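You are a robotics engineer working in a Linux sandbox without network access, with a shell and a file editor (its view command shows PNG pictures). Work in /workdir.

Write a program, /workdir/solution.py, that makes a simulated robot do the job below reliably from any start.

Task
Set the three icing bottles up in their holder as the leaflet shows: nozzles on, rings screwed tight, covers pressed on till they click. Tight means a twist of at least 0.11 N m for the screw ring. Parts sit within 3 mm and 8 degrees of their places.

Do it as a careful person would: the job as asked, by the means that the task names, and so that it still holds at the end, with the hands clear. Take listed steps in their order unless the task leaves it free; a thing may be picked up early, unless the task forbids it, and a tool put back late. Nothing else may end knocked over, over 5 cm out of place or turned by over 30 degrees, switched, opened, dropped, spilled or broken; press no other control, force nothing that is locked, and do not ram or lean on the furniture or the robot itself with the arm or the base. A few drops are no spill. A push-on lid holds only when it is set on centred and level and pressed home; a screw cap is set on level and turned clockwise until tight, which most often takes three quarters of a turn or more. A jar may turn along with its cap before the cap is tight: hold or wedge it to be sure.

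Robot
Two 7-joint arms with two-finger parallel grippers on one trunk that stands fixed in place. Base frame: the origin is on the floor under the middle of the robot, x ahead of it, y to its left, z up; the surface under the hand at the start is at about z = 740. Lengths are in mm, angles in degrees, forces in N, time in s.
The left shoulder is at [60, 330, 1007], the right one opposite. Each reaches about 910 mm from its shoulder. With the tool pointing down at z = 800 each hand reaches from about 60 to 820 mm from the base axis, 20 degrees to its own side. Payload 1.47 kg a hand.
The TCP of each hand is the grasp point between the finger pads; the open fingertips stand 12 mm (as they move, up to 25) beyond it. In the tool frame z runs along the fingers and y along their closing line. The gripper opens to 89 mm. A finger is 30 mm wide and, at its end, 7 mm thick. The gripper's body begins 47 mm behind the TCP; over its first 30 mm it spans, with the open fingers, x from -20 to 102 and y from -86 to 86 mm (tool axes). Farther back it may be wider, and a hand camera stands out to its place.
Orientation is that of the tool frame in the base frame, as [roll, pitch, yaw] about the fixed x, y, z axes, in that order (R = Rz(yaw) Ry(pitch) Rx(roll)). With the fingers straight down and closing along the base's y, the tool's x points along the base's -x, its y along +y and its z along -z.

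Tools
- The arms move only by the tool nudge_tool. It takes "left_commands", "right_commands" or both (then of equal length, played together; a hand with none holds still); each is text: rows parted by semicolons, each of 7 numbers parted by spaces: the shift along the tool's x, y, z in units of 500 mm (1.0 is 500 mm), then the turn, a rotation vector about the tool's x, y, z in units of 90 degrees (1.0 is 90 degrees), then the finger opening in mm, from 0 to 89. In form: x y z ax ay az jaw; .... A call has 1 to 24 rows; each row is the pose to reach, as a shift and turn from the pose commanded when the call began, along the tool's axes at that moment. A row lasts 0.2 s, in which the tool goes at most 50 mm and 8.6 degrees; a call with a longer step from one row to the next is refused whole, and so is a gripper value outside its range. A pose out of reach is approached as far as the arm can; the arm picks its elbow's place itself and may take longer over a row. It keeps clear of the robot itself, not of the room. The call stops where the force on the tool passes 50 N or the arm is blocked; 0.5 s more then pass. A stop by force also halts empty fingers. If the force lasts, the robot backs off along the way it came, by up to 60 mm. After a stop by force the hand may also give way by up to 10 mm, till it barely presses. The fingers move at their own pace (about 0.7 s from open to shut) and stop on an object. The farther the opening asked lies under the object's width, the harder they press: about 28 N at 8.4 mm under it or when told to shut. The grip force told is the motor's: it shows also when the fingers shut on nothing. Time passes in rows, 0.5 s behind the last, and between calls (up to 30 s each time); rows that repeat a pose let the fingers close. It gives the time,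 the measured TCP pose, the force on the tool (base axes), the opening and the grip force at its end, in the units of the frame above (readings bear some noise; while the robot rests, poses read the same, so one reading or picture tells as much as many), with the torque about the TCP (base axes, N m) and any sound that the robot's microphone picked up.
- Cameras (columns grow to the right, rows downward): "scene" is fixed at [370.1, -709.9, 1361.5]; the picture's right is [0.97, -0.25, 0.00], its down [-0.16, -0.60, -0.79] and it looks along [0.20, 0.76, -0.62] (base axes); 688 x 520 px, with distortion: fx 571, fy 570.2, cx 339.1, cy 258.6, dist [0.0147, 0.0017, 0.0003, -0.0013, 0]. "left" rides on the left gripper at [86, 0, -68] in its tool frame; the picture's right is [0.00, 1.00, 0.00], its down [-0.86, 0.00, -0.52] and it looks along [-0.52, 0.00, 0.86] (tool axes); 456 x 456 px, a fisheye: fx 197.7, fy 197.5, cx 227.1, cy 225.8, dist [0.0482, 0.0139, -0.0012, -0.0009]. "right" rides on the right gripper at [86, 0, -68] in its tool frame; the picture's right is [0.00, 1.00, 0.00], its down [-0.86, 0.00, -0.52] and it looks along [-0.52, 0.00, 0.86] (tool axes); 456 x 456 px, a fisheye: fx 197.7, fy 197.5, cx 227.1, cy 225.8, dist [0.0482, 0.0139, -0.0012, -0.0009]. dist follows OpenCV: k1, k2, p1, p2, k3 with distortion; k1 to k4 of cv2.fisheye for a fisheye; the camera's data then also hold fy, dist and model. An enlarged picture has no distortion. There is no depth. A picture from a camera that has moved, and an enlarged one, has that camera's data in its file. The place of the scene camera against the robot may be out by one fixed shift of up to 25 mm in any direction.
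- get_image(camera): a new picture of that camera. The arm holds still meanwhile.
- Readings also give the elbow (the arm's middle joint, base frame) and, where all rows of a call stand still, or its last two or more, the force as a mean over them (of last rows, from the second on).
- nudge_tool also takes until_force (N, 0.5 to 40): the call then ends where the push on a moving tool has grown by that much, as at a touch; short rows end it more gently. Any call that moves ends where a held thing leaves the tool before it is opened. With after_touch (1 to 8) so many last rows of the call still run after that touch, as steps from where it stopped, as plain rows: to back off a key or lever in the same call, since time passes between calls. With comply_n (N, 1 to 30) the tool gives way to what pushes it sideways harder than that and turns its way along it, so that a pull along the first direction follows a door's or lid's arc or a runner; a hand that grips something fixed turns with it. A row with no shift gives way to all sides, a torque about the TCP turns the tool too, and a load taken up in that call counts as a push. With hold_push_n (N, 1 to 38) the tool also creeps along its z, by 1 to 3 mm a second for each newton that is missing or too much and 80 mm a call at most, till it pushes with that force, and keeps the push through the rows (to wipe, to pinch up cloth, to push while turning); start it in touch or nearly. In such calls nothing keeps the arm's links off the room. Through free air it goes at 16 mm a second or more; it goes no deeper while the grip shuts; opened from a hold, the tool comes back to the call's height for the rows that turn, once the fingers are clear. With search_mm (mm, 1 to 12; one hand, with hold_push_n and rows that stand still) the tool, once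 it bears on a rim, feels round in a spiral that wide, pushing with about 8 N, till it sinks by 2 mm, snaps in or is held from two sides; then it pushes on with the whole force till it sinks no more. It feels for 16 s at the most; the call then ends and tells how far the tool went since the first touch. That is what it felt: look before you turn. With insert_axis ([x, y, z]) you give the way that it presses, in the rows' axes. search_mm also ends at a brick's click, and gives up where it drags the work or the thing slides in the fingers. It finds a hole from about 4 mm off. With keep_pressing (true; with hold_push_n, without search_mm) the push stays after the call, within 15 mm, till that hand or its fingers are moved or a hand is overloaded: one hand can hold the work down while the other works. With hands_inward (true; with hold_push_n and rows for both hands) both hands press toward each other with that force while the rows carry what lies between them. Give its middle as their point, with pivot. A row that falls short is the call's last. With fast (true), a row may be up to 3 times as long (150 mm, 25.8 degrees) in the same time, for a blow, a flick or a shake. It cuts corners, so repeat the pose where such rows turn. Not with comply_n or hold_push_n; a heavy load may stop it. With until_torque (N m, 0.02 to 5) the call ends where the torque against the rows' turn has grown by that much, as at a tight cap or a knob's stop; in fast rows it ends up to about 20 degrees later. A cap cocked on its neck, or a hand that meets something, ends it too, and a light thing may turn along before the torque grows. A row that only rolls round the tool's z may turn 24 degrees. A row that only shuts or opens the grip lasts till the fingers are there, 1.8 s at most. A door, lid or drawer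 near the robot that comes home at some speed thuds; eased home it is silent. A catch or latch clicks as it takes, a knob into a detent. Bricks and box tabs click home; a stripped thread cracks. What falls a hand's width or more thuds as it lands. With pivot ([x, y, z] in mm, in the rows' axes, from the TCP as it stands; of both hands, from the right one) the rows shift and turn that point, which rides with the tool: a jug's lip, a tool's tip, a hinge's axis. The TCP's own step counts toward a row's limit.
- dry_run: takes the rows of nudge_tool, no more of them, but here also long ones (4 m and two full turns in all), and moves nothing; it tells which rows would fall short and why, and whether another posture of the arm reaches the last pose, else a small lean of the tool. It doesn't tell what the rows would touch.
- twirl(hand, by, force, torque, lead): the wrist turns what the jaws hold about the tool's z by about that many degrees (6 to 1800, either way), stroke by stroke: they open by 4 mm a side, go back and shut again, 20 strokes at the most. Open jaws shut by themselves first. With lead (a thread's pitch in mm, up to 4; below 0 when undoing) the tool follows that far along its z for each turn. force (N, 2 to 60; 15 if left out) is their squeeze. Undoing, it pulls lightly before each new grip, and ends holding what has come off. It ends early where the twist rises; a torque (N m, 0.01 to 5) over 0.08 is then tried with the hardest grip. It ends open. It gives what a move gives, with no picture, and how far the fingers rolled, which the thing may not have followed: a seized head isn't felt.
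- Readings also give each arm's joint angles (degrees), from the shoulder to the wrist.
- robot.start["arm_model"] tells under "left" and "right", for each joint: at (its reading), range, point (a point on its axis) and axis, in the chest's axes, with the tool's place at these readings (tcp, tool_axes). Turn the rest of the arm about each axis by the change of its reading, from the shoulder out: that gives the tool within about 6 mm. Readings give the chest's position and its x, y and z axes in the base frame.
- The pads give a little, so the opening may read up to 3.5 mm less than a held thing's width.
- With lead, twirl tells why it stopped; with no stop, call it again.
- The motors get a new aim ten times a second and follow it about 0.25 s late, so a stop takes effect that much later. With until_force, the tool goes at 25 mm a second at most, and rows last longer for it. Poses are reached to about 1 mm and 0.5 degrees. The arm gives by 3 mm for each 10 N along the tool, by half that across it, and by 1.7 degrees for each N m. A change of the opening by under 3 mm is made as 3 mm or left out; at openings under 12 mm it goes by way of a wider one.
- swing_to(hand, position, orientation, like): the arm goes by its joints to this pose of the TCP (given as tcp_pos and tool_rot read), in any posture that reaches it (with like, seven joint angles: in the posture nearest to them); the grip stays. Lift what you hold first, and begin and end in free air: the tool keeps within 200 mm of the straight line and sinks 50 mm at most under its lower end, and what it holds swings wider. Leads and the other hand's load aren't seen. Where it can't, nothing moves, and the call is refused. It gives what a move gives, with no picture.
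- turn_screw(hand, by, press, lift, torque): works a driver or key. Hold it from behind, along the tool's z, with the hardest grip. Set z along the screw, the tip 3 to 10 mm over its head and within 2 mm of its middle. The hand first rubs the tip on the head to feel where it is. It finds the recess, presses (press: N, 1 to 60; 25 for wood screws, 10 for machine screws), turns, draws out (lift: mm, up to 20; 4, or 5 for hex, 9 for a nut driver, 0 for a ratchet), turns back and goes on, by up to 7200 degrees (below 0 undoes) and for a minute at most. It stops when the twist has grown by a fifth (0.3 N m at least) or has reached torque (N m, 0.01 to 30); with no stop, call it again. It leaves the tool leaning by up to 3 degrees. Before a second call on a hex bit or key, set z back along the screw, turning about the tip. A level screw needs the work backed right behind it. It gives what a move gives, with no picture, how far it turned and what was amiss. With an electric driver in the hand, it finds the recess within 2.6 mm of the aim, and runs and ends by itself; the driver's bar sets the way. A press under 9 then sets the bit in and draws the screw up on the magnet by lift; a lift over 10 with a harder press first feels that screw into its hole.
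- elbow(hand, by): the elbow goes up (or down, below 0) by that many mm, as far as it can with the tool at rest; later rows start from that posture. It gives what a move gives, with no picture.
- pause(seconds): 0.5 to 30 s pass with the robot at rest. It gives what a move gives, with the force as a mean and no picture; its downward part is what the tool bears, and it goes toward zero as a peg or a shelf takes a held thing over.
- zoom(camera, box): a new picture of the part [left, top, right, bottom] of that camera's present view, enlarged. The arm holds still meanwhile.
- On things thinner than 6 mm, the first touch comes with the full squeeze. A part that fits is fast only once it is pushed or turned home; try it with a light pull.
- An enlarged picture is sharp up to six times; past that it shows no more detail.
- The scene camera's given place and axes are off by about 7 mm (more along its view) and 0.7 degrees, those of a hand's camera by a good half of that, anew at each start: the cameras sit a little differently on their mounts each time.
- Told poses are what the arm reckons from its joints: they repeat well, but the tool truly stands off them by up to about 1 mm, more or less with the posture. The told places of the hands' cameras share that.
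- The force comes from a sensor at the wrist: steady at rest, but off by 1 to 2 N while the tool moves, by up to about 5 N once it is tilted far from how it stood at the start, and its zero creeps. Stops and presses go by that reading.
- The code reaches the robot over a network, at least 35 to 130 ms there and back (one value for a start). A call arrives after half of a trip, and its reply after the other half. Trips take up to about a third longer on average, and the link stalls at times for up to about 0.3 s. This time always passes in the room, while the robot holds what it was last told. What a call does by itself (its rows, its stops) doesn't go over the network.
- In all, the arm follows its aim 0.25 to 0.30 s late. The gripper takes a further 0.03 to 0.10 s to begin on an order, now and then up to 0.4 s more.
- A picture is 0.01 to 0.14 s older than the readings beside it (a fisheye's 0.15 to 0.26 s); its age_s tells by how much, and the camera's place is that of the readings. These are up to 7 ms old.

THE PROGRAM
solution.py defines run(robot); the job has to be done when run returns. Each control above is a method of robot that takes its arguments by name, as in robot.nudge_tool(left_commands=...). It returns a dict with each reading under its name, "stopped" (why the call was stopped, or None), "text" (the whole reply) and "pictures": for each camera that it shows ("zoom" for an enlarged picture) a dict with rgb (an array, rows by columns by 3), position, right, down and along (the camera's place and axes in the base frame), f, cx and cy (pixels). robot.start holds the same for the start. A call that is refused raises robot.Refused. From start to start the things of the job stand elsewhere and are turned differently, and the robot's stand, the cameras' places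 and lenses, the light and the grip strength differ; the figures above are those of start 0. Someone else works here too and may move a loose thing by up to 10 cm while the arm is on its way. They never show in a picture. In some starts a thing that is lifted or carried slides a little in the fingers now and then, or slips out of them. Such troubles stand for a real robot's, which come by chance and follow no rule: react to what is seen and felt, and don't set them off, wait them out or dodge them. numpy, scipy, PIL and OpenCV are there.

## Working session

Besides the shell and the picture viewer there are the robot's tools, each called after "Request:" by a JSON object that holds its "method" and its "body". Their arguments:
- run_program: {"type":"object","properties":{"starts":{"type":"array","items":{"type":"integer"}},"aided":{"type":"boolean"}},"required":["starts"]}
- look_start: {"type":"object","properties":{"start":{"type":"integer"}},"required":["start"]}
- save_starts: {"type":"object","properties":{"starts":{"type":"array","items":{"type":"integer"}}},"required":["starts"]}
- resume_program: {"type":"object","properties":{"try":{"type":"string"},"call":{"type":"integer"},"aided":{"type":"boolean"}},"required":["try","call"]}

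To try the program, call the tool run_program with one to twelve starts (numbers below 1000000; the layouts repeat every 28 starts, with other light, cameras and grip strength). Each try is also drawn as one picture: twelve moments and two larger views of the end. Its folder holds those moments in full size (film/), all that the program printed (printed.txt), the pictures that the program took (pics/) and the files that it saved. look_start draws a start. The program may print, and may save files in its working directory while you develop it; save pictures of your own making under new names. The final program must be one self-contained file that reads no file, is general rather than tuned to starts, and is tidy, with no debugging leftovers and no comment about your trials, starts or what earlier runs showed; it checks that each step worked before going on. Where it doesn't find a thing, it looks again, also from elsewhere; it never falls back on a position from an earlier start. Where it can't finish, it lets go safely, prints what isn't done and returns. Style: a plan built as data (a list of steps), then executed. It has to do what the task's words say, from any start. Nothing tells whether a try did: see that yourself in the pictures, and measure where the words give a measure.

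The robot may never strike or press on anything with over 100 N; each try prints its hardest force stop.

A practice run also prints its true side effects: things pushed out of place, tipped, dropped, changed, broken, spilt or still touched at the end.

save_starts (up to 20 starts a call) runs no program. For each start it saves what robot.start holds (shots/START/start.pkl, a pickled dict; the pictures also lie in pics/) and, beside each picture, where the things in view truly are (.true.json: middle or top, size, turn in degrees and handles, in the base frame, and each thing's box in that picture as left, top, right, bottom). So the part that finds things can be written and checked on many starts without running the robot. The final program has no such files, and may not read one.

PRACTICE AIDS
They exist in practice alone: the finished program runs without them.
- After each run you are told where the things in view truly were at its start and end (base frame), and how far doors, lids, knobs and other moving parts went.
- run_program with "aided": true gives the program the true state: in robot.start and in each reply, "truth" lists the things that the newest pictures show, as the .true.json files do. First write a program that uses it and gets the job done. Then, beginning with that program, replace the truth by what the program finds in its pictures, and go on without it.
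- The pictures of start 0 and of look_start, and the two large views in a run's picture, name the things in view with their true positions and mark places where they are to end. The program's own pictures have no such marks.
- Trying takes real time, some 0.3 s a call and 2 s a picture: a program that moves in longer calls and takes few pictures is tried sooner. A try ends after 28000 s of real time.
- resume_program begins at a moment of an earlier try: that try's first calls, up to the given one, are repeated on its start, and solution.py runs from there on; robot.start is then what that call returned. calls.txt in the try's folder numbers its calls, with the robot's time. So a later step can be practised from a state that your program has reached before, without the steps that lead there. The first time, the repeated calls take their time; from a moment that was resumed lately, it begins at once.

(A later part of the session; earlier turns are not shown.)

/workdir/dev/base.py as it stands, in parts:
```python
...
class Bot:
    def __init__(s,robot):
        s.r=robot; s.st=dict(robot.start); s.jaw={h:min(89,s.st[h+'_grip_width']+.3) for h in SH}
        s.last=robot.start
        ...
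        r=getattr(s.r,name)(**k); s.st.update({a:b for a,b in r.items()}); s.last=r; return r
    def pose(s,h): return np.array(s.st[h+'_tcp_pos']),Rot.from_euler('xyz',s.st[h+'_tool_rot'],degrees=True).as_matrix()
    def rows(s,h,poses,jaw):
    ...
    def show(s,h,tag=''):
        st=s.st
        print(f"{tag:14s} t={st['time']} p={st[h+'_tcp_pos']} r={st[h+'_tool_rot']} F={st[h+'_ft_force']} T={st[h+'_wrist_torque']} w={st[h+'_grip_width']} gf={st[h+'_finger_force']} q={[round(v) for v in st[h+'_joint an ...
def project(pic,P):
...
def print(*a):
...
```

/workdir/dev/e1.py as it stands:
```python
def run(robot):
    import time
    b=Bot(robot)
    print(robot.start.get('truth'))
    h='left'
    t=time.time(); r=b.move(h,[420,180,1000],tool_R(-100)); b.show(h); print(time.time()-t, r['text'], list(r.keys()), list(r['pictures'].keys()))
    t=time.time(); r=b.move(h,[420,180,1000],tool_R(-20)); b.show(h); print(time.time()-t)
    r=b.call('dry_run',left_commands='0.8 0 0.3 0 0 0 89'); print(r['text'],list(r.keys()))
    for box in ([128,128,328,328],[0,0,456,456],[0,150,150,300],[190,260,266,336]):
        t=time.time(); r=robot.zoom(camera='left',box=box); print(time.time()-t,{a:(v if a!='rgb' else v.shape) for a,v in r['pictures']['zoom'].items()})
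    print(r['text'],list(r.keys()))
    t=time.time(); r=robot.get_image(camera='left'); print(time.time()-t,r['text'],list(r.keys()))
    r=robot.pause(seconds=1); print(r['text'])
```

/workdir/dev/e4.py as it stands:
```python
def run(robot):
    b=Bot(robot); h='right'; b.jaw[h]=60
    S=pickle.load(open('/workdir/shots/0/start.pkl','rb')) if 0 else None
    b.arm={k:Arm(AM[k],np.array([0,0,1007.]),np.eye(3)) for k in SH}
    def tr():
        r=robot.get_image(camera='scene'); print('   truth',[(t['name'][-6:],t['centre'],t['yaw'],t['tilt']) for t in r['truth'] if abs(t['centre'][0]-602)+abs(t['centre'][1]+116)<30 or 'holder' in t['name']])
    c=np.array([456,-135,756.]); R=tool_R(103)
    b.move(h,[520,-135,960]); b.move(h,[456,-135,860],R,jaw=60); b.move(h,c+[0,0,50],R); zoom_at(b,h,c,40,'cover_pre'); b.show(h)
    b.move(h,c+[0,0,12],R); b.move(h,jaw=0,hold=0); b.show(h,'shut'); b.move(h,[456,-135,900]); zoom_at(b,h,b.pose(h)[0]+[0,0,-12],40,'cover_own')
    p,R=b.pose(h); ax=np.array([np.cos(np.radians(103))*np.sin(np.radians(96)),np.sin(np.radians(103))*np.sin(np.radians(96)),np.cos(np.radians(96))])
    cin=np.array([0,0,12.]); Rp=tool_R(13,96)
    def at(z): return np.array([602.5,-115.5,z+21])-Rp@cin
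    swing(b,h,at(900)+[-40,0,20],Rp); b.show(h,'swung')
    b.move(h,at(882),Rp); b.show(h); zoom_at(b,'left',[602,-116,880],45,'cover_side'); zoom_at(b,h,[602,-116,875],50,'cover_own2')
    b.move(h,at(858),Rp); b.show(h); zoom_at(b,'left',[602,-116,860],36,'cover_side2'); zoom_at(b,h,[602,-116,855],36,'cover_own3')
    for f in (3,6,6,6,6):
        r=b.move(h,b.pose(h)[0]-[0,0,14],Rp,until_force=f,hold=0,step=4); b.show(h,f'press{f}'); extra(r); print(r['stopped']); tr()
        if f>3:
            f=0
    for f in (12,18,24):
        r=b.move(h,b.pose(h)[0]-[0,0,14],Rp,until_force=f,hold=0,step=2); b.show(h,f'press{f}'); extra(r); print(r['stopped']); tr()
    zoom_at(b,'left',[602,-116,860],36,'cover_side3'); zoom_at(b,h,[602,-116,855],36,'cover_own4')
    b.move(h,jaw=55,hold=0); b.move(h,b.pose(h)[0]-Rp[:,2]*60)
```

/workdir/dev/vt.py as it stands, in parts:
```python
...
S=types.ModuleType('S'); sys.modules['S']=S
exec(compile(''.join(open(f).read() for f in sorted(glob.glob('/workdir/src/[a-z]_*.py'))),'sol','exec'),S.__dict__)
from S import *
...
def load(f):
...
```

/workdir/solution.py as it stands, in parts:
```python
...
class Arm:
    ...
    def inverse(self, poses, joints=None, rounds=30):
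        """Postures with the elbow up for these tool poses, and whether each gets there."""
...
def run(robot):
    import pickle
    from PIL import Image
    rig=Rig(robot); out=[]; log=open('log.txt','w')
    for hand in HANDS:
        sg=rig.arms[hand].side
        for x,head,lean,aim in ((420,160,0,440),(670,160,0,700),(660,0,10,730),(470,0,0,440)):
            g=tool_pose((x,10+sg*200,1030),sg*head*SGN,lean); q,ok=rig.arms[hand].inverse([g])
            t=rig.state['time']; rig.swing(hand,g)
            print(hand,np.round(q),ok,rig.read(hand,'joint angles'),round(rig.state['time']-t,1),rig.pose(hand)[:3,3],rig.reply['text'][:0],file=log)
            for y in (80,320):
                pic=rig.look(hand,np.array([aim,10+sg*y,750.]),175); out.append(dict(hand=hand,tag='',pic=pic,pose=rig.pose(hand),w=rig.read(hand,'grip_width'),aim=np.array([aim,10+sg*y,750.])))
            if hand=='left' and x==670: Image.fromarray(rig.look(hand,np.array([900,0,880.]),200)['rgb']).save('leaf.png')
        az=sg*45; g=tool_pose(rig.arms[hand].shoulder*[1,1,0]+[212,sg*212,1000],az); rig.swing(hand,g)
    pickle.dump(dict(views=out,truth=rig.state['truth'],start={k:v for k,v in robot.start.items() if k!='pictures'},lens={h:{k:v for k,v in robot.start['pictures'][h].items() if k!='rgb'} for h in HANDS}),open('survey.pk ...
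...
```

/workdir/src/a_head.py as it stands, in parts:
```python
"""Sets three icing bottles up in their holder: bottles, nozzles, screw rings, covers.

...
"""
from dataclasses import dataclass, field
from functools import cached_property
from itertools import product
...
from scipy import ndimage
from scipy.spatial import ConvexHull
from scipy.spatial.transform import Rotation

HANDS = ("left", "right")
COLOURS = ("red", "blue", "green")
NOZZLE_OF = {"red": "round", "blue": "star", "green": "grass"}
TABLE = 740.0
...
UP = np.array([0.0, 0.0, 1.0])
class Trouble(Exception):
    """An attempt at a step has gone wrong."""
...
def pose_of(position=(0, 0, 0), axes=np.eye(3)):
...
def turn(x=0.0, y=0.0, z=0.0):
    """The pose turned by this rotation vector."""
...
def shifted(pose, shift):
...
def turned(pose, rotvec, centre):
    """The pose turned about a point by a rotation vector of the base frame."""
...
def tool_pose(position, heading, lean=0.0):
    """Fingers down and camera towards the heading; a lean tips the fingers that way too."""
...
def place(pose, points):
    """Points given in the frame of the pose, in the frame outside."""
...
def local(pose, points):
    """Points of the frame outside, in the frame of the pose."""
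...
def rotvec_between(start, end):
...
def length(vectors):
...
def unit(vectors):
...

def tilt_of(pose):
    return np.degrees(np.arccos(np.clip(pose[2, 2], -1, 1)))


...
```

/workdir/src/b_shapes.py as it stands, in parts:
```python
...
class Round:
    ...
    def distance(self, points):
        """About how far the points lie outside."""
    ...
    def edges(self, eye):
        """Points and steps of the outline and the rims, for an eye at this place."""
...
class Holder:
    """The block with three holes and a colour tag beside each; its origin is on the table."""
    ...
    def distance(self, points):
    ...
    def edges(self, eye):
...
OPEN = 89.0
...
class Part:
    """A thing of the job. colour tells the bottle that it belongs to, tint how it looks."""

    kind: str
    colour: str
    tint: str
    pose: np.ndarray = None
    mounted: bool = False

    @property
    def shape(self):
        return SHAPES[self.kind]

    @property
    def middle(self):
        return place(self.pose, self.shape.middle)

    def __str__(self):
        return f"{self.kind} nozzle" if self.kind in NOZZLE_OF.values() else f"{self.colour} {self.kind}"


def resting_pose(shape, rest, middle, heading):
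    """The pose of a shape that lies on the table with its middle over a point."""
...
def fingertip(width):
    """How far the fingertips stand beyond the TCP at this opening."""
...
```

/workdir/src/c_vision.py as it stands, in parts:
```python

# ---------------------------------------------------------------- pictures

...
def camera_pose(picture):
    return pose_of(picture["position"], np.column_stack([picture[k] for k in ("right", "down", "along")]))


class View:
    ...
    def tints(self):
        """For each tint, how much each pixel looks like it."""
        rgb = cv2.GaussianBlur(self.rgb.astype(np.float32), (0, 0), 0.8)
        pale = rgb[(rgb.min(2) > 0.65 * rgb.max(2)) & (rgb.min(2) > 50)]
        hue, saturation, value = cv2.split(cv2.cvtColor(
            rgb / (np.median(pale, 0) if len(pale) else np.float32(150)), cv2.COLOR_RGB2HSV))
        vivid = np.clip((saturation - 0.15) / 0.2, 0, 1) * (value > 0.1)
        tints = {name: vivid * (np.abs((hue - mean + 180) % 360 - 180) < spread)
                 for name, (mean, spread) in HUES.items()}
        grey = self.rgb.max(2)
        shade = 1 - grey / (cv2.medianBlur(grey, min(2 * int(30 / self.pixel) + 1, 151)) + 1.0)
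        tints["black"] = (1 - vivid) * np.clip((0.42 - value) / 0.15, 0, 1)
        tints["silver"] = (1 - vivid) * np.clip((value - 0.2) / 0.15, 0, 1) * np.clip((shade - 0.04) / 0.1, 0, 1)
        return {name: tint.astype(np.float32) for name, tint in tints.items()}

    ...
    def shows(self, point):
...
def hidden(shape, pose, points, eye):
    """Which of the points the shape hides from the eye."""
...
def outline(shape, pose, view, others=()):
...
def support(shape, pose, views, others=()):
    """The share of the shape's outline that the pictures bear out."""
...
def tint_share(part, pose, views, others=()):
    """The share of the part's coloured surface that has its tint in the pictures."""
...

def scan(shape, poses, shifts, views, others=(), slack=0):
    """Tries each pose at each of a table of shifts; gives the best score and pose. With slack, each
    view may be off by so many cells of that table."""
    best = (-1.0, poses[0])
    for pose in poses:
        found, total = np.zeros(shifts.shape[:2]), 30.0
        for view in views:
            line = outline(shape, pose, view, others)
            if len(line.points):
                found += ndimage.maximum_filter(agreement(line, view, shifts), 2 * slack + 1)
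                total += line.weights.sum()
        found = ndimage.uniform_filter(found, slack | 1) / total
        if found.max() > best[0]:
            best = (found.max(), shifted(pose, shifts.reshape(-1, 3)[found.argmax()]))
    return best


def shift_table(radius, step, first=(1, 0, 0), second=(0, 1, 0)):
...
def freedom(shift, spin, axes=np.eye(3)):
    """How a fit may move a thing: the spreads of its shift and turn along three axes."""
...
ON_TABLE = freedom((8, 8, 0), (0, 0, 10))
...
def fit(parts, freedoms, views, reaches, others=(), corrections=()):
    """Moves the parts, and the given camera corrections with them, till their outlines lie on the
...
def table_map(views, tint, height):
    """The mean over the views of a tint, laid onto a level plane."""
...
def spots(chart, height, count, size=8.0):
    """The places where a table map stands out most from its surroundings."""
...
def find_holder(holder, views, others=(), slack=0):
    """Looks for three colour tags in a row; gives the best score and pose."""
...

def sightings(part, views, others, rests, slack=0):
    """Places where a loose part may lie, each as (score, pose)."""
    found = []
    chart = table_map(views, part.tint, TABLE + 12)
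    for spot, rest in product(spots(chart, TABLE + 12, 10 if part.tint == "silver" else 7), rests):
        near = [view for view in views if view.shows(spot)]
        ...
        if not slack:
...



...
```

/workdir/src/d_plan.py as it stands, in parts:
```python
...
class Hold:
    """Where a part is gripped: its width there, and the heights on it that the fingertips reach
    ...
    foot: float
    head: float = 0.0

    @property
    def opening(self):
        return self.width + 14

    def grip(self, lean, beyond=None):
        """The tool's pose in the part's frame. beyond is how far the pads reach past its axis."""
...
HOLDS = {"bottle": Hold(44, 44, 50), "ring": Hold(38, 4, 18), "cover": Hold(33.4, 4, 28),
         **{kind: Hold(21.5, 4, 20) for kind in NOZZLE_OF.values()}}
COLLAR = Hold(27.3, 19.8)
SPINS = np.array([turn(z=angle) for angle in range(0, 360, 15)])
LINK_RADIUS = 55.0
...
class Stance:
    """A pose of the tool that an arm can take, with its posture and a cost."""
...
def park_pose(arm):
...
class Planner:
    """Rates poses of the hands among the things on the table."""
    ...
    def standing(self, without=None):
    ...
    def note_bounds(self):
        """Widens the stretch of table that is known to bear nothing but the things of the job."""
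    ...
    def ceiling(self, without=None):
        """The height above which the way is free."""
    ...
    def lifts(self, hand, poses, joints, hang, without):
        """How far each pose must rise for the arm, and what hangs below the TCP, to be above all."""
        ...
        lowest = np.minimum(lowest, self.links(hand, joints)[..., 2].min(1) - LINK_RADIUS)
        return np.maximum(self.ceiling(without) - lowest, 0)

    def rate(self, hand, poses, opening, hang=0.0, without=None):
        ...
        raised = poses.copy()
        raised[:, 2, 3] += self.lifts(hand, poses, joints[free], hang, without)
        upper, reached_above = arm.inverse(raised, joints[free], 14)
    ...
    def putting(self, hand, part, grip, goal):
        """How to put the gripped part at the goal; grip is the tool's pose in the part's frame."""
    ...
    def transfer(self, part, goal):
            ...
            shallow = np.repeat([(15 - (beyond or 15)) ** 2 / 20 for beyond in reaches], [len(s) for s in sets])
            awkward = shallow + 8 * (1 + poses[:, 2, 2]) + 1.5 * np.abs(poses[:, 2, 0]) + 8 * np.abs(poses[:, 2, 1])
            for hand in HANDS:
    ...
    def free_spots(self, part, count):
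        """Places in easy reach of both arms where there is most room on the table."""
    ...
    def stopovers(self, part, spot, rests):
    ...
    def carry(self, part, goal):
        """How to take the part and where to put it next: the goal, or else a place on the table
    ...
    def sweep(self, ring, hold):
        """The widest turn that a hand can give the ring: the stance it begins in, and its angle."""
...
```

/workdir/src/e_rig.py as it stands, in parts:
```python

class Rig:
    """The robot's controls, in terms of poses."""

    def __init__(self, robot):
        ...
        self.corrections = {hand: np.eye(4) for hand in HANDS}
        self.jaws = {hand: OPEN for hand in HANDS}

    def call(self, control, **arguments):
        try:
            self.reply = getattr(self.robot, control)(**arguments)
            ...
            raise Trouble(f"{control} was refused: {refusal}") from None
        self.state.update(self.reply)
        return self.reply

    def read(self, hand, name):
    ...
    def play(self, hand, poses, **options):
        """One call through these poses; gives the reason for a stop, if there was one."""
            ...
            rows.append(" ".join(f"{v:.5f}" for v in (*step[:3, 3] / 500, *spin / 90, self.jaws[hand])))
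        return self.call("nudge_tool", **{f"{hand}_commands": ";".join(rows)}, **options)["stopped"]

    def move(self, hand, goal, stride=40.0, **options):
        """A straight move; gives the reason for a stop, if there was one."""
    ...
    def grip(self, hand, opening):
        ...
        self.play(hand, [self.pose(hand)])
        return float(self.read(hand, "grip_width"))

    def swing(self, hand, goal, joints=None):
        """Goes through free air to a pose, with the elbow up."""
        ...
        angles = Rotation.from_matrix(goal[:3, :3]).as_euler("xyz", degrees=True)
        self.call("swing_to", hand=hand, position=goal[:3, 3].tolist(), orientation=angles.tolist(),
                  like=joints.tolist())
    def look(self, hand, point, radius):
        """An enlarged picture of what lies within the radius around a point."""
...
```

```bash
cd /workdir && python3 - <<'EOF'
import re
def sub(path,a,b,n=1):
    s=open(path).read(); assert s.count(a)>=1,(path,a); open(path,'w').write(s.replace(a,b)); 
sub('src/a_head.py',"from dataclasses import dataclass, field\n","from collections import Counter\nfrom dataclasses import dataclass, field, replace\n")
sub('src/a_head.py',"from scipy.spatial import ConvexHull\n","")
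sub('src/a_head.py','''def tilt_of(pose):''','''def angle_between(first, second):
    return np.degrees(np.arctan2(length(np.cross(first, second)), first @ second))


def tilt_of(pose):''')
sub('src/a_head.py',"return np.degrees(np.arccos(np.clip(pose[2, 2], -1, 1)))","return angle_between(pose[:3, 2], UP)")
sub('src/b_shapes.py','''    mounted: bool = False
''','''    mounted: bool = False
    fastened: bool = False
    missed_at: list = field(default_factory=list)
''')
# vision
sub('src/c_vision.py','''        grey = self.rgb.max(2)
        shade = 1 - grey / (cv2.medianBlur(grey, min(2 * int(30 / self.pixel) + 1, 151)) + 1.0)
''','''        grey = self.rgb.max(2)
        coarse = cv2.resize(grey, None, fx=self.pixel / 2, fy=self.pixel / 2, interpolation=cv2.INTER_AREA)
        shade = 1 - grey / (cv2.resize(cv2.medianBlur(coarse, 31), grey.shape[::-1]) + 1.0)
''')
sub('src/c_vision.py','''def scan(shape,''','''def likeness(part, views, others=()):
    """How well the pictures bear out the part in its pose, by outline and tint."""
    share = tint_share(part, part.pose, views, others) if part.tint else 1
    return support(part.shape, part.pose, views, others) * min(1, share / 0.5)


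def scan(shape,''')
s=open('src/c_vision.py').read()
i=s.index('def sightings(')
s=s[:i]+'''def sightings(part, views, others, slack=0):
    """Places on the table where a part may lie, each as (score, pose). With slack, only its usual
    way of lying is tried."""
    found = []
    chart = table_map(views, part.tint, TABLE + 12)
    rests = part.shape.rests[:1] if slack else part.shape.rests
    for spot, rest in product(spots(chart, TABLE + 12, 10 if part.tint == "silver" else 7), rests):
        near = [view for view in views if view.shows(spot)]
        around = [other for other in others if length(other.middle - spot) < other.shape.size + 90]
        headings = range(0, 360, 15) if rest[0] % 180 else [0]
        poses = [resting_pose(part.shape, rest, spot, heading) for heading in headings]
        score, pose = scan(part.shape, poses, shift_table(22 if part.kind == "bottle" else 14, 2), near, around, slack)
        trial = replace(part, pose=pose)
        if slack:
            score *= min(1, tint_share(part, pose, near, around) / 0.5)
        else:
            fit([trial], [ON_TABLE], near, (2, 1, 0.5), around)
            score = likeness(trial, near, around)
        doubts = sum(length(trial.middle - missed) < 15 for missed in part.missed_at) + (rest != rests[0]) / 3
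        found.append((score * 0.75 ** doubts, trial.pose))
    return found


def find_all(parts, views, fixed, slack=0):
    """Gives the parts their likeliest poses on the table, no two in one place; returns the scores
    of those found."""
    found = {}
    for group in ([p for p in parts if p.kind == "bottle"], [p for p in parts if p.kind != "bottle"]):
        offers = [(score, pose, part) for part in group
                  for score, pose in sightings(part, views, [*fixed, *found], slack)]
        for score, pose, part in sorted(offers, key=lambda offer: -offer[0]):
            middle = place(pose, part.shape.middle)
            if score > 0.15 and part not in found and all(
                    other.shape.distance(local(other.pose, middle)) > 5 for other in (*fixed, *found)):
                part.pose, found[part] = pose, score
    return found
'''
open('src/c_vision.py','w').write(s)
# planner
sub('src/d_plan.py',"        return np.maximum(self.ceiling(without) - lowest, 0)","        return self.ceiling(without) - lowest")
sub('src/d_plan.py',"raised[:, 2, 3] += self.lifts(hand, poses, joints[free], hang, without)","raised[:, 2, 3] += np.maximum(self.lifts(hand, poses, joints[free], hang, without), 0)")
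sub('src/d_plan.py','''    head: float = 0.0

    @property
    def opening(self):
        return self.width + 14
''','''    head: float = 0.0
    play: float = 14.0

    @property
    def opening(self):
        return self.width + self.play
''')
sub('src/d_plan.py',"COLLAR = Hold(27.3, 19.8)\n","COLLAR = Hold(27.3, 19.8, play=7)\nCOVER_TOP = Hold(0, 42, play=0)\n")
sub('src/d_plan.py',"awkward = shallow + 8 * (1 + poses[:, 2, 2]) + 1.5 * np.abs(poses[:, 2, 0])","awkward = shallow + 8 * (1 + poses[:, 2, 2]) + 5 * np.abs(poses[:, 2, 0])")
# rig
s=open('src/e_rig.py').read()
a=s.index('    def move('); b=s.index('    def grip(')
s=s[:a]+'''    def move(self, hand, *goals, stride=45.0, **options):
        """Straight moves from goal to goal; gives the reason for a stop, if there was one."""
        poses = [self.pose(hand)]
        for goal in goals:
            start = poses[-1]
            shift, spin = goal[:3, 3] - start[:3, 3], rotvec_between(start, goal)
            count = int(max(length(shift) / stride, length(spin) / 7.5)) + 1
            poses += [shifted(turned(start, spin * share, start[:3, 3]), shift * share)
                      for share in np.arange(1, count + 1) / count]
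        for first in range(1, len(poses), MOST_ROWS):
            stopped = self.play(hand, poses[first:first + MOST_ROWS], **options)
            if stopped:
                return stopped
        return None

    def spin(self, hand, angle, centre):
        """Turns the tool clockwise, as seen from above, about the vertical through a point."""
        start = self.pose(hand)
        if tilt_of(start) > 175:
            angles = np.linspace(0, angle, int(abs(angle) / 23) + 2)[1:]
            return self.play(hand, [start @ turn(z=a) for a in angles])
        angles = np.linspace(0, angle, int(abs(angle) / 7) + 2)[1:]
        return self.move(hand, *(turned(start, -a * UP, centre) for a in angles))

    def tare(self, hand):
        self.unloaded = self.read(hand, "ft_force"), self.read(hand, "wrist_torque")

    def force(self, hand):
        return self.read(hand, "ft_force") - self.unloaded[0]

    def twist(self, hand, centre):
        """The torque against a clockwise turn about the vertical through a point, in N m."""
        lever = (self.pose(hand)[:3, 3] - centre) / 1000
        return (self.read(hand, "wrist_torque") - self.unloaded[1] + np.cross(lever, self.force(hand)))[2]

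    def bear(self, hand, push):
        """Presses straight down with this force. The arm gives sideways too, which is made up for."""
        start = self.pose(hand)
        for _ in range(8):
            force, sunk = self.force(hand), start[2, 3] - self.pose(hand)[2, 3]
            if abs(push - force[2]) < 2 or sunk > 7 or (not push and force[2] < 0):
                break
            deeper = np.clip(0.5 * (push - force[2]), -10, 5)
            self.play(hand, [shifted(start, (*0.12 * force[:2], -sunk - deeper))])

'''+s[b:]
s=s.replace('''        self.jaws = {hand: OPEN for hand in HANDS}
''','''        self.jaws = {hand: OPEN for hand in HANDS}
        self.unloaded = np.zeros((2, 3))
        self.sounds = []
''')
s=s.replace('''        self.state.update(self.reply)
''','''        self.state.update(self.reply)
        self.sounds.append(str(self.reply.get("heard", "")))
''')
s=s.replace('''

class Rig:''','''

# ---------------------------------------------------------------- the robot

MOST_ROWS = 24


class Rig:''',1) if s.startswith('\n\n') else '\n\n# ---------------------------------------------------------------- the robot\n\nMOST_ROWS = 24\n\n\n'+s.lstrip()
open('src/e_rig.py','w').write(s)
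EOF
cat > src/f_job.py <<'EOF'


# ---------------------------------------------------------------- the job

TINTS = {"round": "silver", "star": "gold", "grass": "black"}
# Heights over a bottle's base: where a part comes to rest, where it ends when it is fastened, and
# where it hovers, clear of what it goes onto.
SEATS = {"bottle": 0.0, "ring": 85.0, "cover": 98.0, **dict.fromkeys(TINTS, 92.0)}
HOMES = {"ring": 77.5, "cover": 97.0}
HOVERS = {"bottle": 35.0, "ring": 137.0, "cover": 137.0, **dict.fromkeys(TINTS, 111.0)}
# For the survey: the x, heading and lean of the hand, and the x that it looks at.
STATIONS = [(420, -160, 0, 440), (670, -160, 0, 700), (660, 0, 10, 730), (470, 0, 0, 440)]
# For screwing: the hold, the push that keeps the bottle from turning, the longest stroke, the whole
# turn allowed, and the torque that ends the stage. Tight is 0.11 N m.
SCREWING = [(HOLDS["ring"], 12, 320, 2200, 0.045), (COLLAR, 30, 40, 400, 0.15)]
HEADROOM = 55.0
RECOGNISED = 0.2


class Job:
    """What is known of the things, and the actions on them. One hand works while the other waits."""

    def __init__(self, robot):
        self.rig = Rig(robot)
        self.holder = Part("holder", "wooden", None)
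        self.stacks = {colour: [Part(kind, colour, TINTS.get(kind, colour))
                                for kind in ("bottle", NOZZLE_OF[colour], "ring", "cover")] for colour in COLOURS}
        self.parts = {(part.kind, part.colour): part for stack in self.stacks.values() for part in stack}
        self.planner = Planner(self.rig.arms, [self.holder, *self.parts.values()])
        self.hand = self.held = self.grip = None
        self.surveys, self.surveyed, self.inspected = 0, False, False

    @property
    def tool(self):
        return self.rig.pose(self.hand)

    def seat(self, part):
        if part.kind == "bottle":
            return pose_of(place(self.holder.pose, Holder.holes[part.colour]))
        height = (HOMES if part.fastened else SEATS)[part.kind]
        return pose_of(self.stacks[part.colour][0].pose[:3, 3] + height * UP)

    # ---- moving about

    def go(self, *goals, **options):
        stopped = self.rig.move(self.hand, *goals, **options)
        self.check_hold()
        if stopped and "until_force" not in options:
            raise Trouble(f"the arm was stopped: {stopped}")
        return stopped

    def check_hold(self):
        """Keeps track of the part in the hand, and notices when it is gone."""
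        part = self.held
        if part:
            part.pose = self.tool @ np.linalg.inv(self.grip)
            if abs(self.rig.read(self.hand, "grip_width") - HOLDS[part.kind].width) > 0.22 * HOLDS[part.kind].width:
                self.held = part.pose = None
                raise Trouble(f"the {part} is not in the fingers as it should be")

    def overhead(self, pose, joints, headroom):
        """A stance over the pose, or a little nearer, with the arm and its load above all things."""
        arm, hang = self.rig.arms[self.hand], 0.0
        if self.held:
            hang = pose[2, 3] - place(pose @ np.linalg.inv(self.grip), self.held.shape.rims[0])[:, 2].min()
        lift = self.planner.lifts(self.hand, pose[None], joints[None], hang, self.held)[0] + headroom
        inward = unit((arm.shoulder - pose[:3, 3]) * (1, 1, 0))
        poses = [shifted(pose, max(lift, 0) * UP + pull * inward) for pull in range(0, 101, 25)]
        postures, reached = arm.inverse(poses, np.tile(joints, (len(poses), 1)))
        return Stance(self.hand, poses[reached.argmax()], postures[reached.argmax()], 0.0)

    def rise(self):
        joints = self.rig.read(self.hand, "joint angles")
        way = [self.overhead(self.tool, joints, headroom).pose for headroom in (0, HEADROOM)]
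        if way[1][2, 3] > self.tool[2, 3] + 3:
            self.go(*way)

    def park(self):
        self.rise()
        goal = park_pose(self.rig.arms[self.hand])
        if length(goal[:3, 3] - self.tool[:3, 3]) > 10:
            self.rig.swing(self.hand, goal)

    def engage(self, hand):
        if hand != self.hand:
            self.hand = HANDS[hand == "left"]
            self.park()
            self.hand = hand

    def travel(self, stance):
        """Brings the hand high over the stance; gives the pose from which it goes straight down."""
        self.engage(stance.hand)
        self.rise()
        via = self.overhead(stance.pose, stance.joints, HEADROOM)
        self.rig.swing(self.hand, via.pose, via.joints)
        self.check_hold()
        if length(self.tool[:3, 3] - via.pose[:3, 3]) > 8:
            raise Trouble("the arm did not arrive")
        return self.overhead(stance.pose, stance.joints, 0).pose

    # ---- looking

    def survey(self):
        """Looks over the whole table with both hands, from other places each time."""
        jitter = place(turn(z=137 * self.surveys), (30 * min(self.surveys, 1), 0, 0))
        self.surveys += 1
        views = []
        for hand in HANDS if self.hand != "right" else HANDS[::-1]:
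            self.engage(hand)
            self.rise()
            side = self.rig.arms[hand].side
            for x, heading, lean, aim in STATIONS:
                self.rig.swing(hand, tool_pose(jitter + (x, 10 + 200 * side, 1030), heading * side, lean))
                views += [self.rig.look(hand, np.array([aim, 10 + y * side, TABLE + 10]), 175) for y in (80, 320)]
        if self.holder.pose is None:
            self.calibrate(views)
        self.locate(views)
        self.planner.note_bounds()
        self.surveyed = True

    def calibrate(self, views):
        """Finds how the cameras sit on their mounts, from the things that are easiest to see."""
        self.holder.pose = find_holder(self.holder, views, slack=3)[1]
        marks = [part for part in self.parts.values() if part.kind in ("bottle", "ring")]
        marks = [self.holder, *find_all(marks, views, [self.holder], slack=3)]
        fit(marks, [ON_TABLE] * len(marks), views, (14, 10, 5, 2, 1), corrections=list(self.rig.corrections.values()))

    def locate(self, views):
        """Finds the holder, what is in it, and what lies on the table."""
        mounted = [part for part in self.parts.values() if part.mounted]
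        self.holder.pose = max(find_holder(self.holder, views, mounted),
                               scan(self.holder.shape, [self.holder.pose], shift_table(6, 1), views, mounted),
                               key=lambda found: found[0])[1]
        fit([self.holder], [ON_TABLE], views, (2, 1, 0.5), mounted)
        if likeness(self.holder, views, mounted) < RECOGNISED:
            self.holder.pose = None
            raise Trouble("the holder was not found")
        for part in self.parts.values():
            part.pose = self.seat(part) if part.mounted else None
        for stack in self.stacks.values():
            self.locate_stack(stack, views)
        loose = [part for part in self.parts.values() if not part.mounted]
        things = [self.holder, *find_all(loose, views, self.planner.standing())]
        mounted = [part for part in self.parts.values() if part.mounted]
        fit(things, [ON_TABLE] * len(things), views, (2, 1, 0.5), mounted,
            corrections=[] if mounted else list(self.rig.corrections.values()))

    def locate_stack(self, stack, views):
        """Settles which parts are on a bottle: the last one may be gone, the next may have dropped on."""
        count = sum(part.mounted for part in stack)
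        for part in stack[count:count + 1] + stack[:count][::-1]:
            if self.sits(part, views, RECOGNISED if part.mounted else 1.5 * RECOGNISED):
                part.mounted = True
                return
            part.pose, part.mounted, part.fastened = None, False, False

    def sits(self, part, views, least):
        """Whether the pictures show the part in its seat."""
        others = self.planner.standing(part)
        seat = self.seat(part)
        heights = np.arange(-8, 1) if part.kind == "ring" and not part.fastened else [0]
        part.pose = scan(part.shape, [shifted(seat, z * UP) for z in heights], shift_table(2, 0.5), views, others)[1]
        fit([part], [freedom((1, 1, 0.3), (0, 0, 0))], views, (1, 0.5), others)
        return likeness(part, views, others) > least

    def refind(self, thing, view, reach):
        """Corrects the pose of a thing that should be within reach of where it was."""
        others = self.planner.standing(thing)
        angles = (-16, -8, 0, 8, 16) if 20 < tilt_of(thing.pose) < 160 else (0,)
        poses = [turned(thing.pose, angle * UP, thing.middle) for angle in angles]
        trial = replace(thing, pose=scan(thing.shape, poses, shift_table(reach, 1), [view], others)[1])
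        fit([trial], [ON_TABLE], [view], (2, 1, 0.5, 0.3), others)
        if likeness(trial, [view], others) < RECOGNISED:
            thing.missed_at.append(thing.middle)
            raise Trouble(f"the {thing} is not where it was")
        thing.pose = trial.pose

    def refit_held(self, view):
        """Finds how the part sits in the fingers, where it may have slid or turned."""
        part, (x, y, z) = self.held, self.tool[:3, :3].T
        poses = [turned(part.pose, angle * y, self.tool[:3, 3]) for angle in range(-30, 31, 5)]
        slid = replace(part, pose=scan(part.shape, poses, shift_table(16, 1, x, z), [view])[1])
        for trial in (part, slid):
            fit([trial], [freedom((2, 2, 2), (2, 3, 2), self.tool[:3, :3])], [view], (3, 2, 1, 0.5, 0.3, 0.3))
        scores = [support(part.shape, trial.pose, [view]) for trial in (part, slid)]
        if max(scores) < RECOGNISED:
            raise Trouble(f"the {part} can't be made out in the fingers")
        if scores[1] > scores[0] + 0.04:
            part.pose = slid.pose
        self.grip = np.linalg.inv(part.pose) @ self.tool

    def glance(self, thing):
        """From high above, makes sure that a thing and its neighbours are still where they were."""
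        view = self.rig.look(self.hand, thing.middle, 150)
        for other in self.planner.standing(self.held):
            if (other is thing or (other.tint and not other.mounted)) and self.in_sight(other, view):
                self.refind(other, view, 8)

    def in_sight(self, thing, view):
        """Whether most of the thing's outline is in the view and not hidden."""
        whole = length(thing.shape.edges(local(thing.pose, view.eye))[1]).sum()
        return outline(thing.shape, thing.pose, view, self.planner.standing(thing)).weights.sum() > 0.35 * whole

    # ---- handling

    def reach(self, part, stance, hold):
        """Brings the open fingers round the part, following it as the pictures show it."""
        offset = np.linalg.inv(part.pose) @ stance.pose
        self.engage(stance.hand)
        self.rig.jaws[self.hand] = hold.opening
        clear = self.travel(stance)
        if not part.mounted:
            self.glance(part)
        top = place(part.pose, part.shape.rims[0])[:, 2].max() + (20 if part.mounted and part.kind == "ring" else 0)
        tips = place(stance.pose, [(x, 0, fingertip(hold.opening)) for x in (-15, 15)])[:, 2].min()
        height = top + 12 - tips
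        self.go(clear, shifted(part.pose @ offset, height * UP))
        self.refind(part, self.rig.look(self.hand, part.middle, part.shape.size + 20), 6)
        goal = part.pose @ offset
        self.go(shifted(goal, height * UP))
        self.rig.tare(self.hand)
        self.go(goal, stride=4.5, until_force=6)
        return self.tool[2, 3] - goal[2, 3]

    def take(self, part, stance):
        if self.reach(part, stance, HOLDS[part.kind]) > 3:
            raise Trouble(f"the fingers met something over the {part}")
        self.rig.grip(self.hand, 0)
        held = np.linalg.inv(self.tool) @ part.pose
        self.held, self.grip = part, np.linalg.inv(shifted(held, (0, -held[1, 3], 0)))
        self.check_hold()

    def aimed(self, goal):
        """The tool's pose, turned no more than needed, that has the held part at the goal."""
        now, wanted = self.held.pose[:3, 2], goal[:3, 2]
        rotvec = unit(np.cross(now, wanted)) * angle_between(now, wanted)
        return shifted(turned(self.tool, rotvec, self.held.pose[:3, 3]), goal[:3, 3] - self.held.pose[:3, 3])

    def hover(self, goal, height):
        stance = self.planner.putting(self.hand, self.held, self.grip, goal)
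        if not np.isfinite(stance.cost):
            raise Trouble(f"the {self.held} can't be put down from this grip")
        self.go(self.travel(stance), shifted(stance.pose, height * UP))

    def lower(self, goal, height):
        """Lowers the held part till it touches; gives how high over the goal that is."""
        tool = self.aimed(goal)
        self.go(shifted(tool, height * UP))
        self.rig.tare(self.hand)
        self.go(shifted(tool, -4 * UP), stride=2.4, until_force=4)
        return self.held.pose[2, 3] - goal[2, 3]

    def release(self):
        self.rig.bear(self.hand, 0)
        opening, self.held = HOLDS[self.held.kind].opening, None
        self.rig.grip(self.hand, opening)
        self.rise()

    def lay_down(self, goal):
        part = self.held
        self.hover(goal, 30)
        self.refit_held(self.rig.look(self.hand, part.middle, part.shape.size + 20))
        self.lower(goal, 30)
        self.release()
        self.refind(part, self.rig.look(self.hand, part.middle, 80), 14)

    def insert(self):
        """Puts the held part into its seat, and makes sure that it is there."""
        part = self.held
        bottle, _, ring, _ = self.stacks[part.colour]
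        base = {"bottle": self.holder, "cover": ring}.get(part.kind, bottle)
        height = HOVERS[part.kind] - SEATS[part.kind]
        self.hover(self.seat(part), height)
        for _ in range(3):
            view = self.rig.look(self.hand, part.pose[:3, 3] - 5 * UP, 70)
            self.refit_held(view)
            self.refind(base, view, 6)
            if part.kind == "cover":
                bottle.pose = shifted(bottle.pose, (ring.pose[:3, 3] - bottle.pose[:3, 3]) * (1, 1, 0))
            gap = self.lower(self.seat(part), height)
            if gap > 3:
                self.feel_in()
                gap = part.pose[2, 3] - self.seat(part)[2, 3]
            if abs(gap) <= 3:
                break
            self.rig.bear(self.hand, 0)
            self.go(shifted(self.tool, (height - gap) * UP))
        else:
            raise Trouble(f"the {part} does not go into its seat")
        if part.kind == "cover":
            part.fastened = self.snaps(18)
        part.mounted = True
        self.release()
        if not self.sits(part, [self.inspect_from_above(part)], RECOGNISED):
            raise Trouble(f"the {part} is not seen in its seat")

    def inspect_from_above(self, part):
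        if tilt_of(self.tool) < 135:
            self.travel(self.planner.sweep(part, COVER_TOP)[0])
        return self.rig.look(self.hand, part.middle, 70)

    def feel_in(self):
        """Lets the hand search for the opening that the held part has just missed."""
        down = -self.tool[2, :3]
        self.rig.play(self.hand, [self.tool] * 2, hold_push_n=8, search_mm=4, insert_axis=down.tolist())
        self.check_hold()

    def snaps(self, push):
        """Presses harder and harder, up to this force; tells whether a click was heard."""
        self.rig.sounds.clear()
        self.rig.bear(self.hand, push)
        return any("snap" in sound or "click" in sound for sound in self.rig.sounds)

    # ---- the actions of the plan

    def mount(self, part):
        """Brings a part to its seat, or first to a place from which it can be brought there."""
        if part.pose is None:
            raise Trouble(f"the {part} was not found")
        seat = self.seat(part)
        stance, goal = self.planner.carry(part, seat)
        self.take(part, stance)
        if goal is seat:
            self.insert()
        else:
            self.lay_down(goal)

    def screw(self, ring):
        """Turns the ring down by its body, then tightens it by its collar. The push holds the bottle."""
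        for hold, push, longest, allowed, wanted in SCREWING:
            stance, angle = self.planner.sweep(ring, hold)
            angle = min(angle, longest)
            self.reach(ring, stance, hold)
            start, centre = self.tool, ring.pose[:3, 3]
            for _ in range(int(allowed / angle) + 1):
                if abs(self.rig.grip(self.hand, 0) - hold.width) > 3:
                    raise Trouble(f"the {ring} is not in the fingers as it should be")
                self.rig.bear(self.hand, push)
                stopped = self.rig.spin(self.hand, angle, centre)
                torque = self.rig.twist(self.hand, centre)
                self.rig.bear(self.hand, 0)
                self.rig.grip(self.hand, hold.opening)
                if stopped:
                    raise Trouble(f"the arm was stopped: {stopped}")
                if torque > wanted:
                    break
                lowest = self.stacks[ring.colour][0].pose[2, 3] + HOMES["ring"]
                sinking = min(PITCH * angle / 360, ring.pose[2, 3] - lowest)
                ring.pose, start = (shifted(pose, -sinking * UP) for pose in (ring.pose, start))
                self.rig.spin(self.hand, -angle, centre)
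                self.go(start)
            else:
                raise Trouble(f"the {ring} does not get tight")
            ring.pose[2, 3] = self.stacks[ring.colour][0].pose[2, 3] + HOMES["ring"]
        ring.fastened = True
        self.rise()

    def press(self, cover):
        """Presses a cover home with the tips of the shut fingers."""
        self.reach(cover, self.planner.sweep(cover, COVER_TOP)[0], COVER_TOP)
        cover.fastened = self.snaps(36)
        self.rig.bear(self.hand, 0)
        self.rise()
        if not cover.fastened:
            raise Trouble(f"the {cover} does not click")

    def inspect(self, _):
        self.survey()
        self.inspected = all(part.mounted for part in self.parts.values())

    def recover(self):
        """Frees the hand after trouble: what it holds goes back onto the table."""
        self.surveyed = False
        part = self.held
        if part:
            self.rig.bear(self.hand, 0)
            goals = (goal for spot in self.planner.free_spots(part, 6)
                     for goal in self.planner.stopovers(part, spot, part.shape.rests))
            for goal in goals:
                if np.isfinite(self.planner.putting(self.hand, part, self.grip, goal).cost):
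                    return self.lay_down(goal)
        elif self.rig.jaws[self.hand] == 0:
            self.rig.grip(self.hand, self.rig.read(self.hand, "grip_width") + 14)


PITCH = 2.0


# ---------------------------------------------------------------- the plan

@dataclass(frozen=True)
class Step:
    """An action of the job on a part, and the state that it brings about."""

    action: str
    result: str
    kind: str = None
    colour: str = None

    def __str__(self):
        return " ".join(filter(None, (self.action, self.colour, self.kind)))


PLAN = [
    *(Step("mount", "mounted", "bottle", colour) for colour in COLOURS),
    *(Step("mount", "mounted", NOZZLE_OF[colour], colour) for colour in COLOURS),
    *(Step(action, result, "ring", colour) for colour in COLOURS
      for action, result in (("mount", "mounted"), ("screw", "fastened"))),
    *(Step(action, result, "cover", colour) for colour in COLOURS
      for action, result in (("mount", "mounted"), ("press", "fastened"))),
    Step("inspect", "inspected"),
]
ATTEMPTS = 7


def run(robot):
    job, attempts = Job(robot), Counter()

    def subject(step):
        return job.parts.get((step.kind, step.colour), job)

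    def left_to_do():
        return [step for step in PLAN if not getattr(subject(step), step.result)]

    while left_to_do() and attempts[left_to_do()[0]] < ATTEMPTS:
        step = left_to_do()[0]
        try:
            if job.surveyed:
                attempts[step] += 1
                getattr(job, step.action)(subject(step))
            else:
                job.survey()
        except Trouble as trouble:
            print(f"{step}: {trouble}")
            attempts[step] += not job.surveyed
            try:
                job.recover()
            except Trouble as again:
                print(f"while recovering: {again}")
    job.park()
    print("Not done: " + ", ".join(map(str, left_to_do())) if left_to_do() else "All done.")
EOF
cat > dev/wrap.py <<'EOF'


# ======== dev only ========
import pickle as _pk, time as _tm, traceback as _tb
RESUME = __RESUME__
STOP_AT = __STOP__
_log = open("log.txt", "w", buffering=1)
_G = dict(n=0, t=0.0, depth=0, looks=0, job=None, truth=None, cmd={})
def _L(*a): print("  " * _G["depth"] + " ".join(str(x) for x in a), file=_log)
def _r(v, n=1): return np.round(np.asarray(v, float), n).tolist()
_ORDER = [("holder", "wooden"), ("bottle", "red"), ("round", "red"), ("bottle", "blue"), ("star", "blue"), ("bottle", "green"), ("grass", "green"),
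          ("ring", "red"), ("cover", "red"), ("ring", "blue"), ("cover", "blue"), ("ring", "green"), ("cover", "green")]
def _true_near(part):
    key = {"holder": "holder", "bottle": "icing bottle", "ring": "screw ring", "cover": "nozzle cover"}.get(part.kind, part.kind + " nozzle")
    th = [t for t in (_G["truth"] or []) if key in t["name"]]
    if not th or part.pose is None: return ""
    t = min(th, key=lambda t: length(np.array(t["centre"]) - part.middle))
    return f"err={_r(part.middle - t['centre'])} ttilt={t.get('tilt')}"
class _Robot:
    def __init__(s, robot): s._r = robot; s.start = robot.start; s.Refused = robot.Refused
    def __getattr__(s, name):
        def f(**k):
            try: r = getattr(s._r, name)(**k)
            except s.Refused as e:
                _L("REFUSED", name, e, k); raise
            _G["n"] += 1; _G["t"] = r.get("time", _G["t"])
            if "truth" in r: _G["truth"] = r["truth"]
            h = k.get("hand") or ("left" if "left_commands" in k else "right" if "right_commands" in k else None)
            if h:
                rows = k.get(h + "_commands", "")
                last = [float(v) for v in rows.split(";")[-1].split()] if rows else None
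                opt = {a: b for a, b in k.items() if not a.endswith("commands") and a not in ("hand", "position", "orientation", "like", "insert_axis")}
                _L(f"#{_G['n']} {_G['t']:.1f} {name[:5]} {h[0]}", f"n={rows.count(';') + 1} d={_r(np.array(last[:3]) * 500)} a={_r(np.array(last[3:6]) * 90)} j={last[6]:.0f}" if rows else f"to={_r(k['position'])} like={[round(v) for v in k['like']]}", opt or "",
                   "p=", r[h + "_tcp_pos"], r[h + "_tool_rot"], "F=", r[h + "_ft_force"], "T=", r[h + "_wrist_torque"], "w=", r[h + "_grip_width"], r[h + "_finger_force"], "q=", [round(v) for v in r[h + "_joint angles"]],
                   ("STOP " + r["stopped"][:110]) if r.get("stopped") else "", ("HEARD " + str(r["heard"])) if r.get("heard") else "")
                if "search_mm" in k: _L("TEXT", r["text"][:400].replace("\n", " | "), {a: b for a, b in r.items() if not a.startswith(("left_", "right_", "chest", "text", "truth", "pictures"))})
            return r
        return f
def _state(job):
    rig = job.rig
    return dict(parts=[(p.pose, p.mounted, p.fastened, p.missed_at) for p in job.planner.things], bounds=job.planner.bounds, corr=rig.corrections, jaws=rig.jaws,
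                held=job.planner.things.index(job.held) if job.held else None, grip=job.grip, hand=job.hand, flags=(job.surveys, job.surveyed, job.inspected),
                state={k: v for k, v in rig.state.items() if k != "pictures"}, start=_G["start"], n=_G["n"], unloaded=rig.unloaded)
def _restore(job, d):
    for p, v in zip(job.planner.things, d["parts"]): p.pose, p.mounted, p.fastened, p.missed_at = v
    job.planner.bounds = d["bounds"]; job.rig.jaws = d["jaws"]; job.rig.state.update(d["state"]); job.rig.unloaded = d["unloaded"]
    for h in HANDS: job.rig.corrections[h][:] = d["corr"][h]
    job.held = None if d["held"] is None else job.planner.things[d["held"]]; job.grip = d["grip"]; job.hand = d["hand"]
    job.surveys, job.surveyed, job.inspected = d["flags"]
class _Stop(BaseException): pass
def _trace(cls, name, after=None, save=False, quiet=False):
    old = getattr(cls, name)
    def f(self, *a, **k):
        if save and _G["depth"] == 0:
            _pk.dump(_state(self), open(f"state{_G['n']:04d}.pkl", "wb"))
            if STOP_AT and STOP_AT in f"{name} {a[0] if a else ''}": raise _Stop
        label = f"{name}({', '.join(str(x) for x in a if isinstance(x, (Part, int, float)))})"
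        if not quiet: _L(("== " if _G["depth"] == 0 else "") + label, f"[call {_G['n']}, t={_G['t']:.0f}]" if _G["depth"] == 0 else "")
        before = a[0].pose if a and isinstance(a[0], Part) else self.held.pose if getattr(self, "held", None) else None
        _G["depth"] += 1
        try: out = old(self, *a, **k)
        except Trouble as e:
            _L("TROUBLE in", label, e); raise
        finally: _G["depth"] -= 1
        if after: _L("->", label, after(self, a, out, before))
        return out
    setattr(cls, name, f)
_likeness = likeness
def likeness(part, views, others=()):
    v = _likeness(part, views, others); _G["like"] = (round(float(v), 2), round(float(tint_share(part, part.pose, views, others)), 2) if part.tint and len(views) == 1 else None); return v
_look = Rig.look
def _look2(self, hand, point, radius):
    v = _look(self, hand, point, radius); _G["looks"] += 1; _G["view"] = v
    pic = dict(self.reply["pictures"]["zoom"]); pic["rgb"] = cv2.imencode(".png", pic["rgb"])[1]
    _pk.dump(dict(pic=pic, hand=hand, aim=point, pose=self.pose(hand), w=self.read(hand, "grip_width"), job=_state(_G["job"]), truth=_G["truth"]), open(f"view{_G['n']:04d}.pkl", "wb"))
    _L(f"#{_G['n']} look {hand[0]} r={radius:.0f} px={v.pixel:.2f} age={pic.get('age_s')}")
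    return v
Rig.look = _look2
for _n in ("mount", "screw", "press", "inspect", "recover"): _trace(Job, _n, save=True)
_trace(Job, "survey", save=True, after=lambda s, a, o, b: "".join(f"\n      {p} {None if p.pose is None else (_r(p.middle), round(tilt_of(p.pose)))} m={p.mounted} {_true_near(p)}" for p in s.planner.things))
for _n in ("take", "insert", "lay_down", "feel_in", "release", "park"): _trace(Job, _n)
_trace(Job, "reach", after=lambda s, a, o, b: f"high by {o:.1f}")
_trace(Job, "lower", after=lambda s, a, o, b: f"gap {o:.1f}", quiet=True)
_trace(Job, "snaps", after=lambda s, a, o, b: o, quiet=True)
_trace(Job, "refind", quiet=True, after=lambda s, a, o, b: f"like={_G['like']} moved={_r(a[0].pose[:3, 3] - b[:3, 3])} {_true_near(a[0])}")
_trace(Job, "sits", quiet=True, after=lambda s, a, o, b: f"{o} like={_G['like']} off={_r(a[0].pose[:3, 3] - s.seat(a[0])[:3, 3])} {_true_near(a[0])}")
_trace(Job, "refit_held", quiet=True, after=lambda s, a, o, b: f"sup={support(s.held.shape, s.held.pose, [a[0]]):.2f} moved={_r(s.held.pose[:3, 3] - b[:3, 3])} tool={_r((s.held.middle - place(b, s.held.shape.middle)) @ s.tool[:3, :3])} turn={_r(rotvec_between(b, s.held.pose) @ s.tool[:3, :3])} {_true_near(s.held)}")
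_trace(Rig, "twist", quiet=True, after=lambda s, a, o, b: f"{o:.3f}")
_trace(Planner, "carry", quiet=True, after=lambda s, a, o, b: f"{o[0].hand} cost={o[0].cost:.0f} lean={180 - tilt_of(o[0].pose):.0f} direct={o[1] is a[1]}")
_trace(Planner, "sweep", quiet=True, after=lambda s, a, o, b: f"{o[0].hand} cost={o[0].cost:.0f} lean={180 - tilt_of(o[0].pose):.0f} angle={o[1]}")
_init = Job.__init__
def _init2(self, robot):
    _G["job"] = self
    if RESUME:
        d = _pk.load(open(RESUME, "rb")); now = robot.start; robot.start = _G["start"] = d["start"]; _G["n"] = d["n"]
        _init(self, robot); _restore(self, d); self.rig.state.update({k: v for k, v in now.items() if k != "pictures"})
    else:
        st = dict(robot.start); st["pictures"] = {h: {**st["pictures"][h], "rgb": [0] * len(st["pictures"][h]["rgb"])} for h in HANDS}; _G["start"] = st
        _init(self, robot)
Job.__init__ = _init2
_run = run
def run(robot):
    t = _tm.time()
    try: _run(_Robot(robot))
    except _Stop: _L("stopped as asked")
    except Exception: _L(_tb.format_exc()); raise
    finally: _L(f"END calls={_G['n']} sim={_G['t']:.0f} real={_tm.time() - t:.0f}")
EOF
cat > dev/build.py <<'EOF'
"""build.py [final] [resume=PATH] [stop=TEXT] [extra=FILE]"""
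import sys,glob
a=dict((x.split('=',1)+[True])[:2] for x in sys.argv[1:])
s=''.join(open(f).read() for f in sorted(glob.glob('/workdir/src/[a-z]_*.py')))
if 'final' not in a:
    if 'extra' in a: s+='\n\n'+open(a['extra']).read()
    s+=open('/workdir/dev/wrap.py').read().replace('__RESUME__',repr(a.get('resume'))).replace('__STOP__',repr(a.get('stop')))
open('/workdir/solution.py','w').write(s); compile(s,'s','exec'); print(len(s.splitlines()),'lines')
EOF
python3 dev/build.py stop="mount round" && python3 -m pyflakes solution.py 2>&1 | head; head -12 src/e_rig.py
```

```text
1553 lines
python3.13: No module named pyflakes


# ---------------------------------------------------------------- the robot

MOST_ROWS = 24


class Rig:
    """The robot's controls, in terms of poses."""

    def __init__(self, robot):
        self.robot = robot
```

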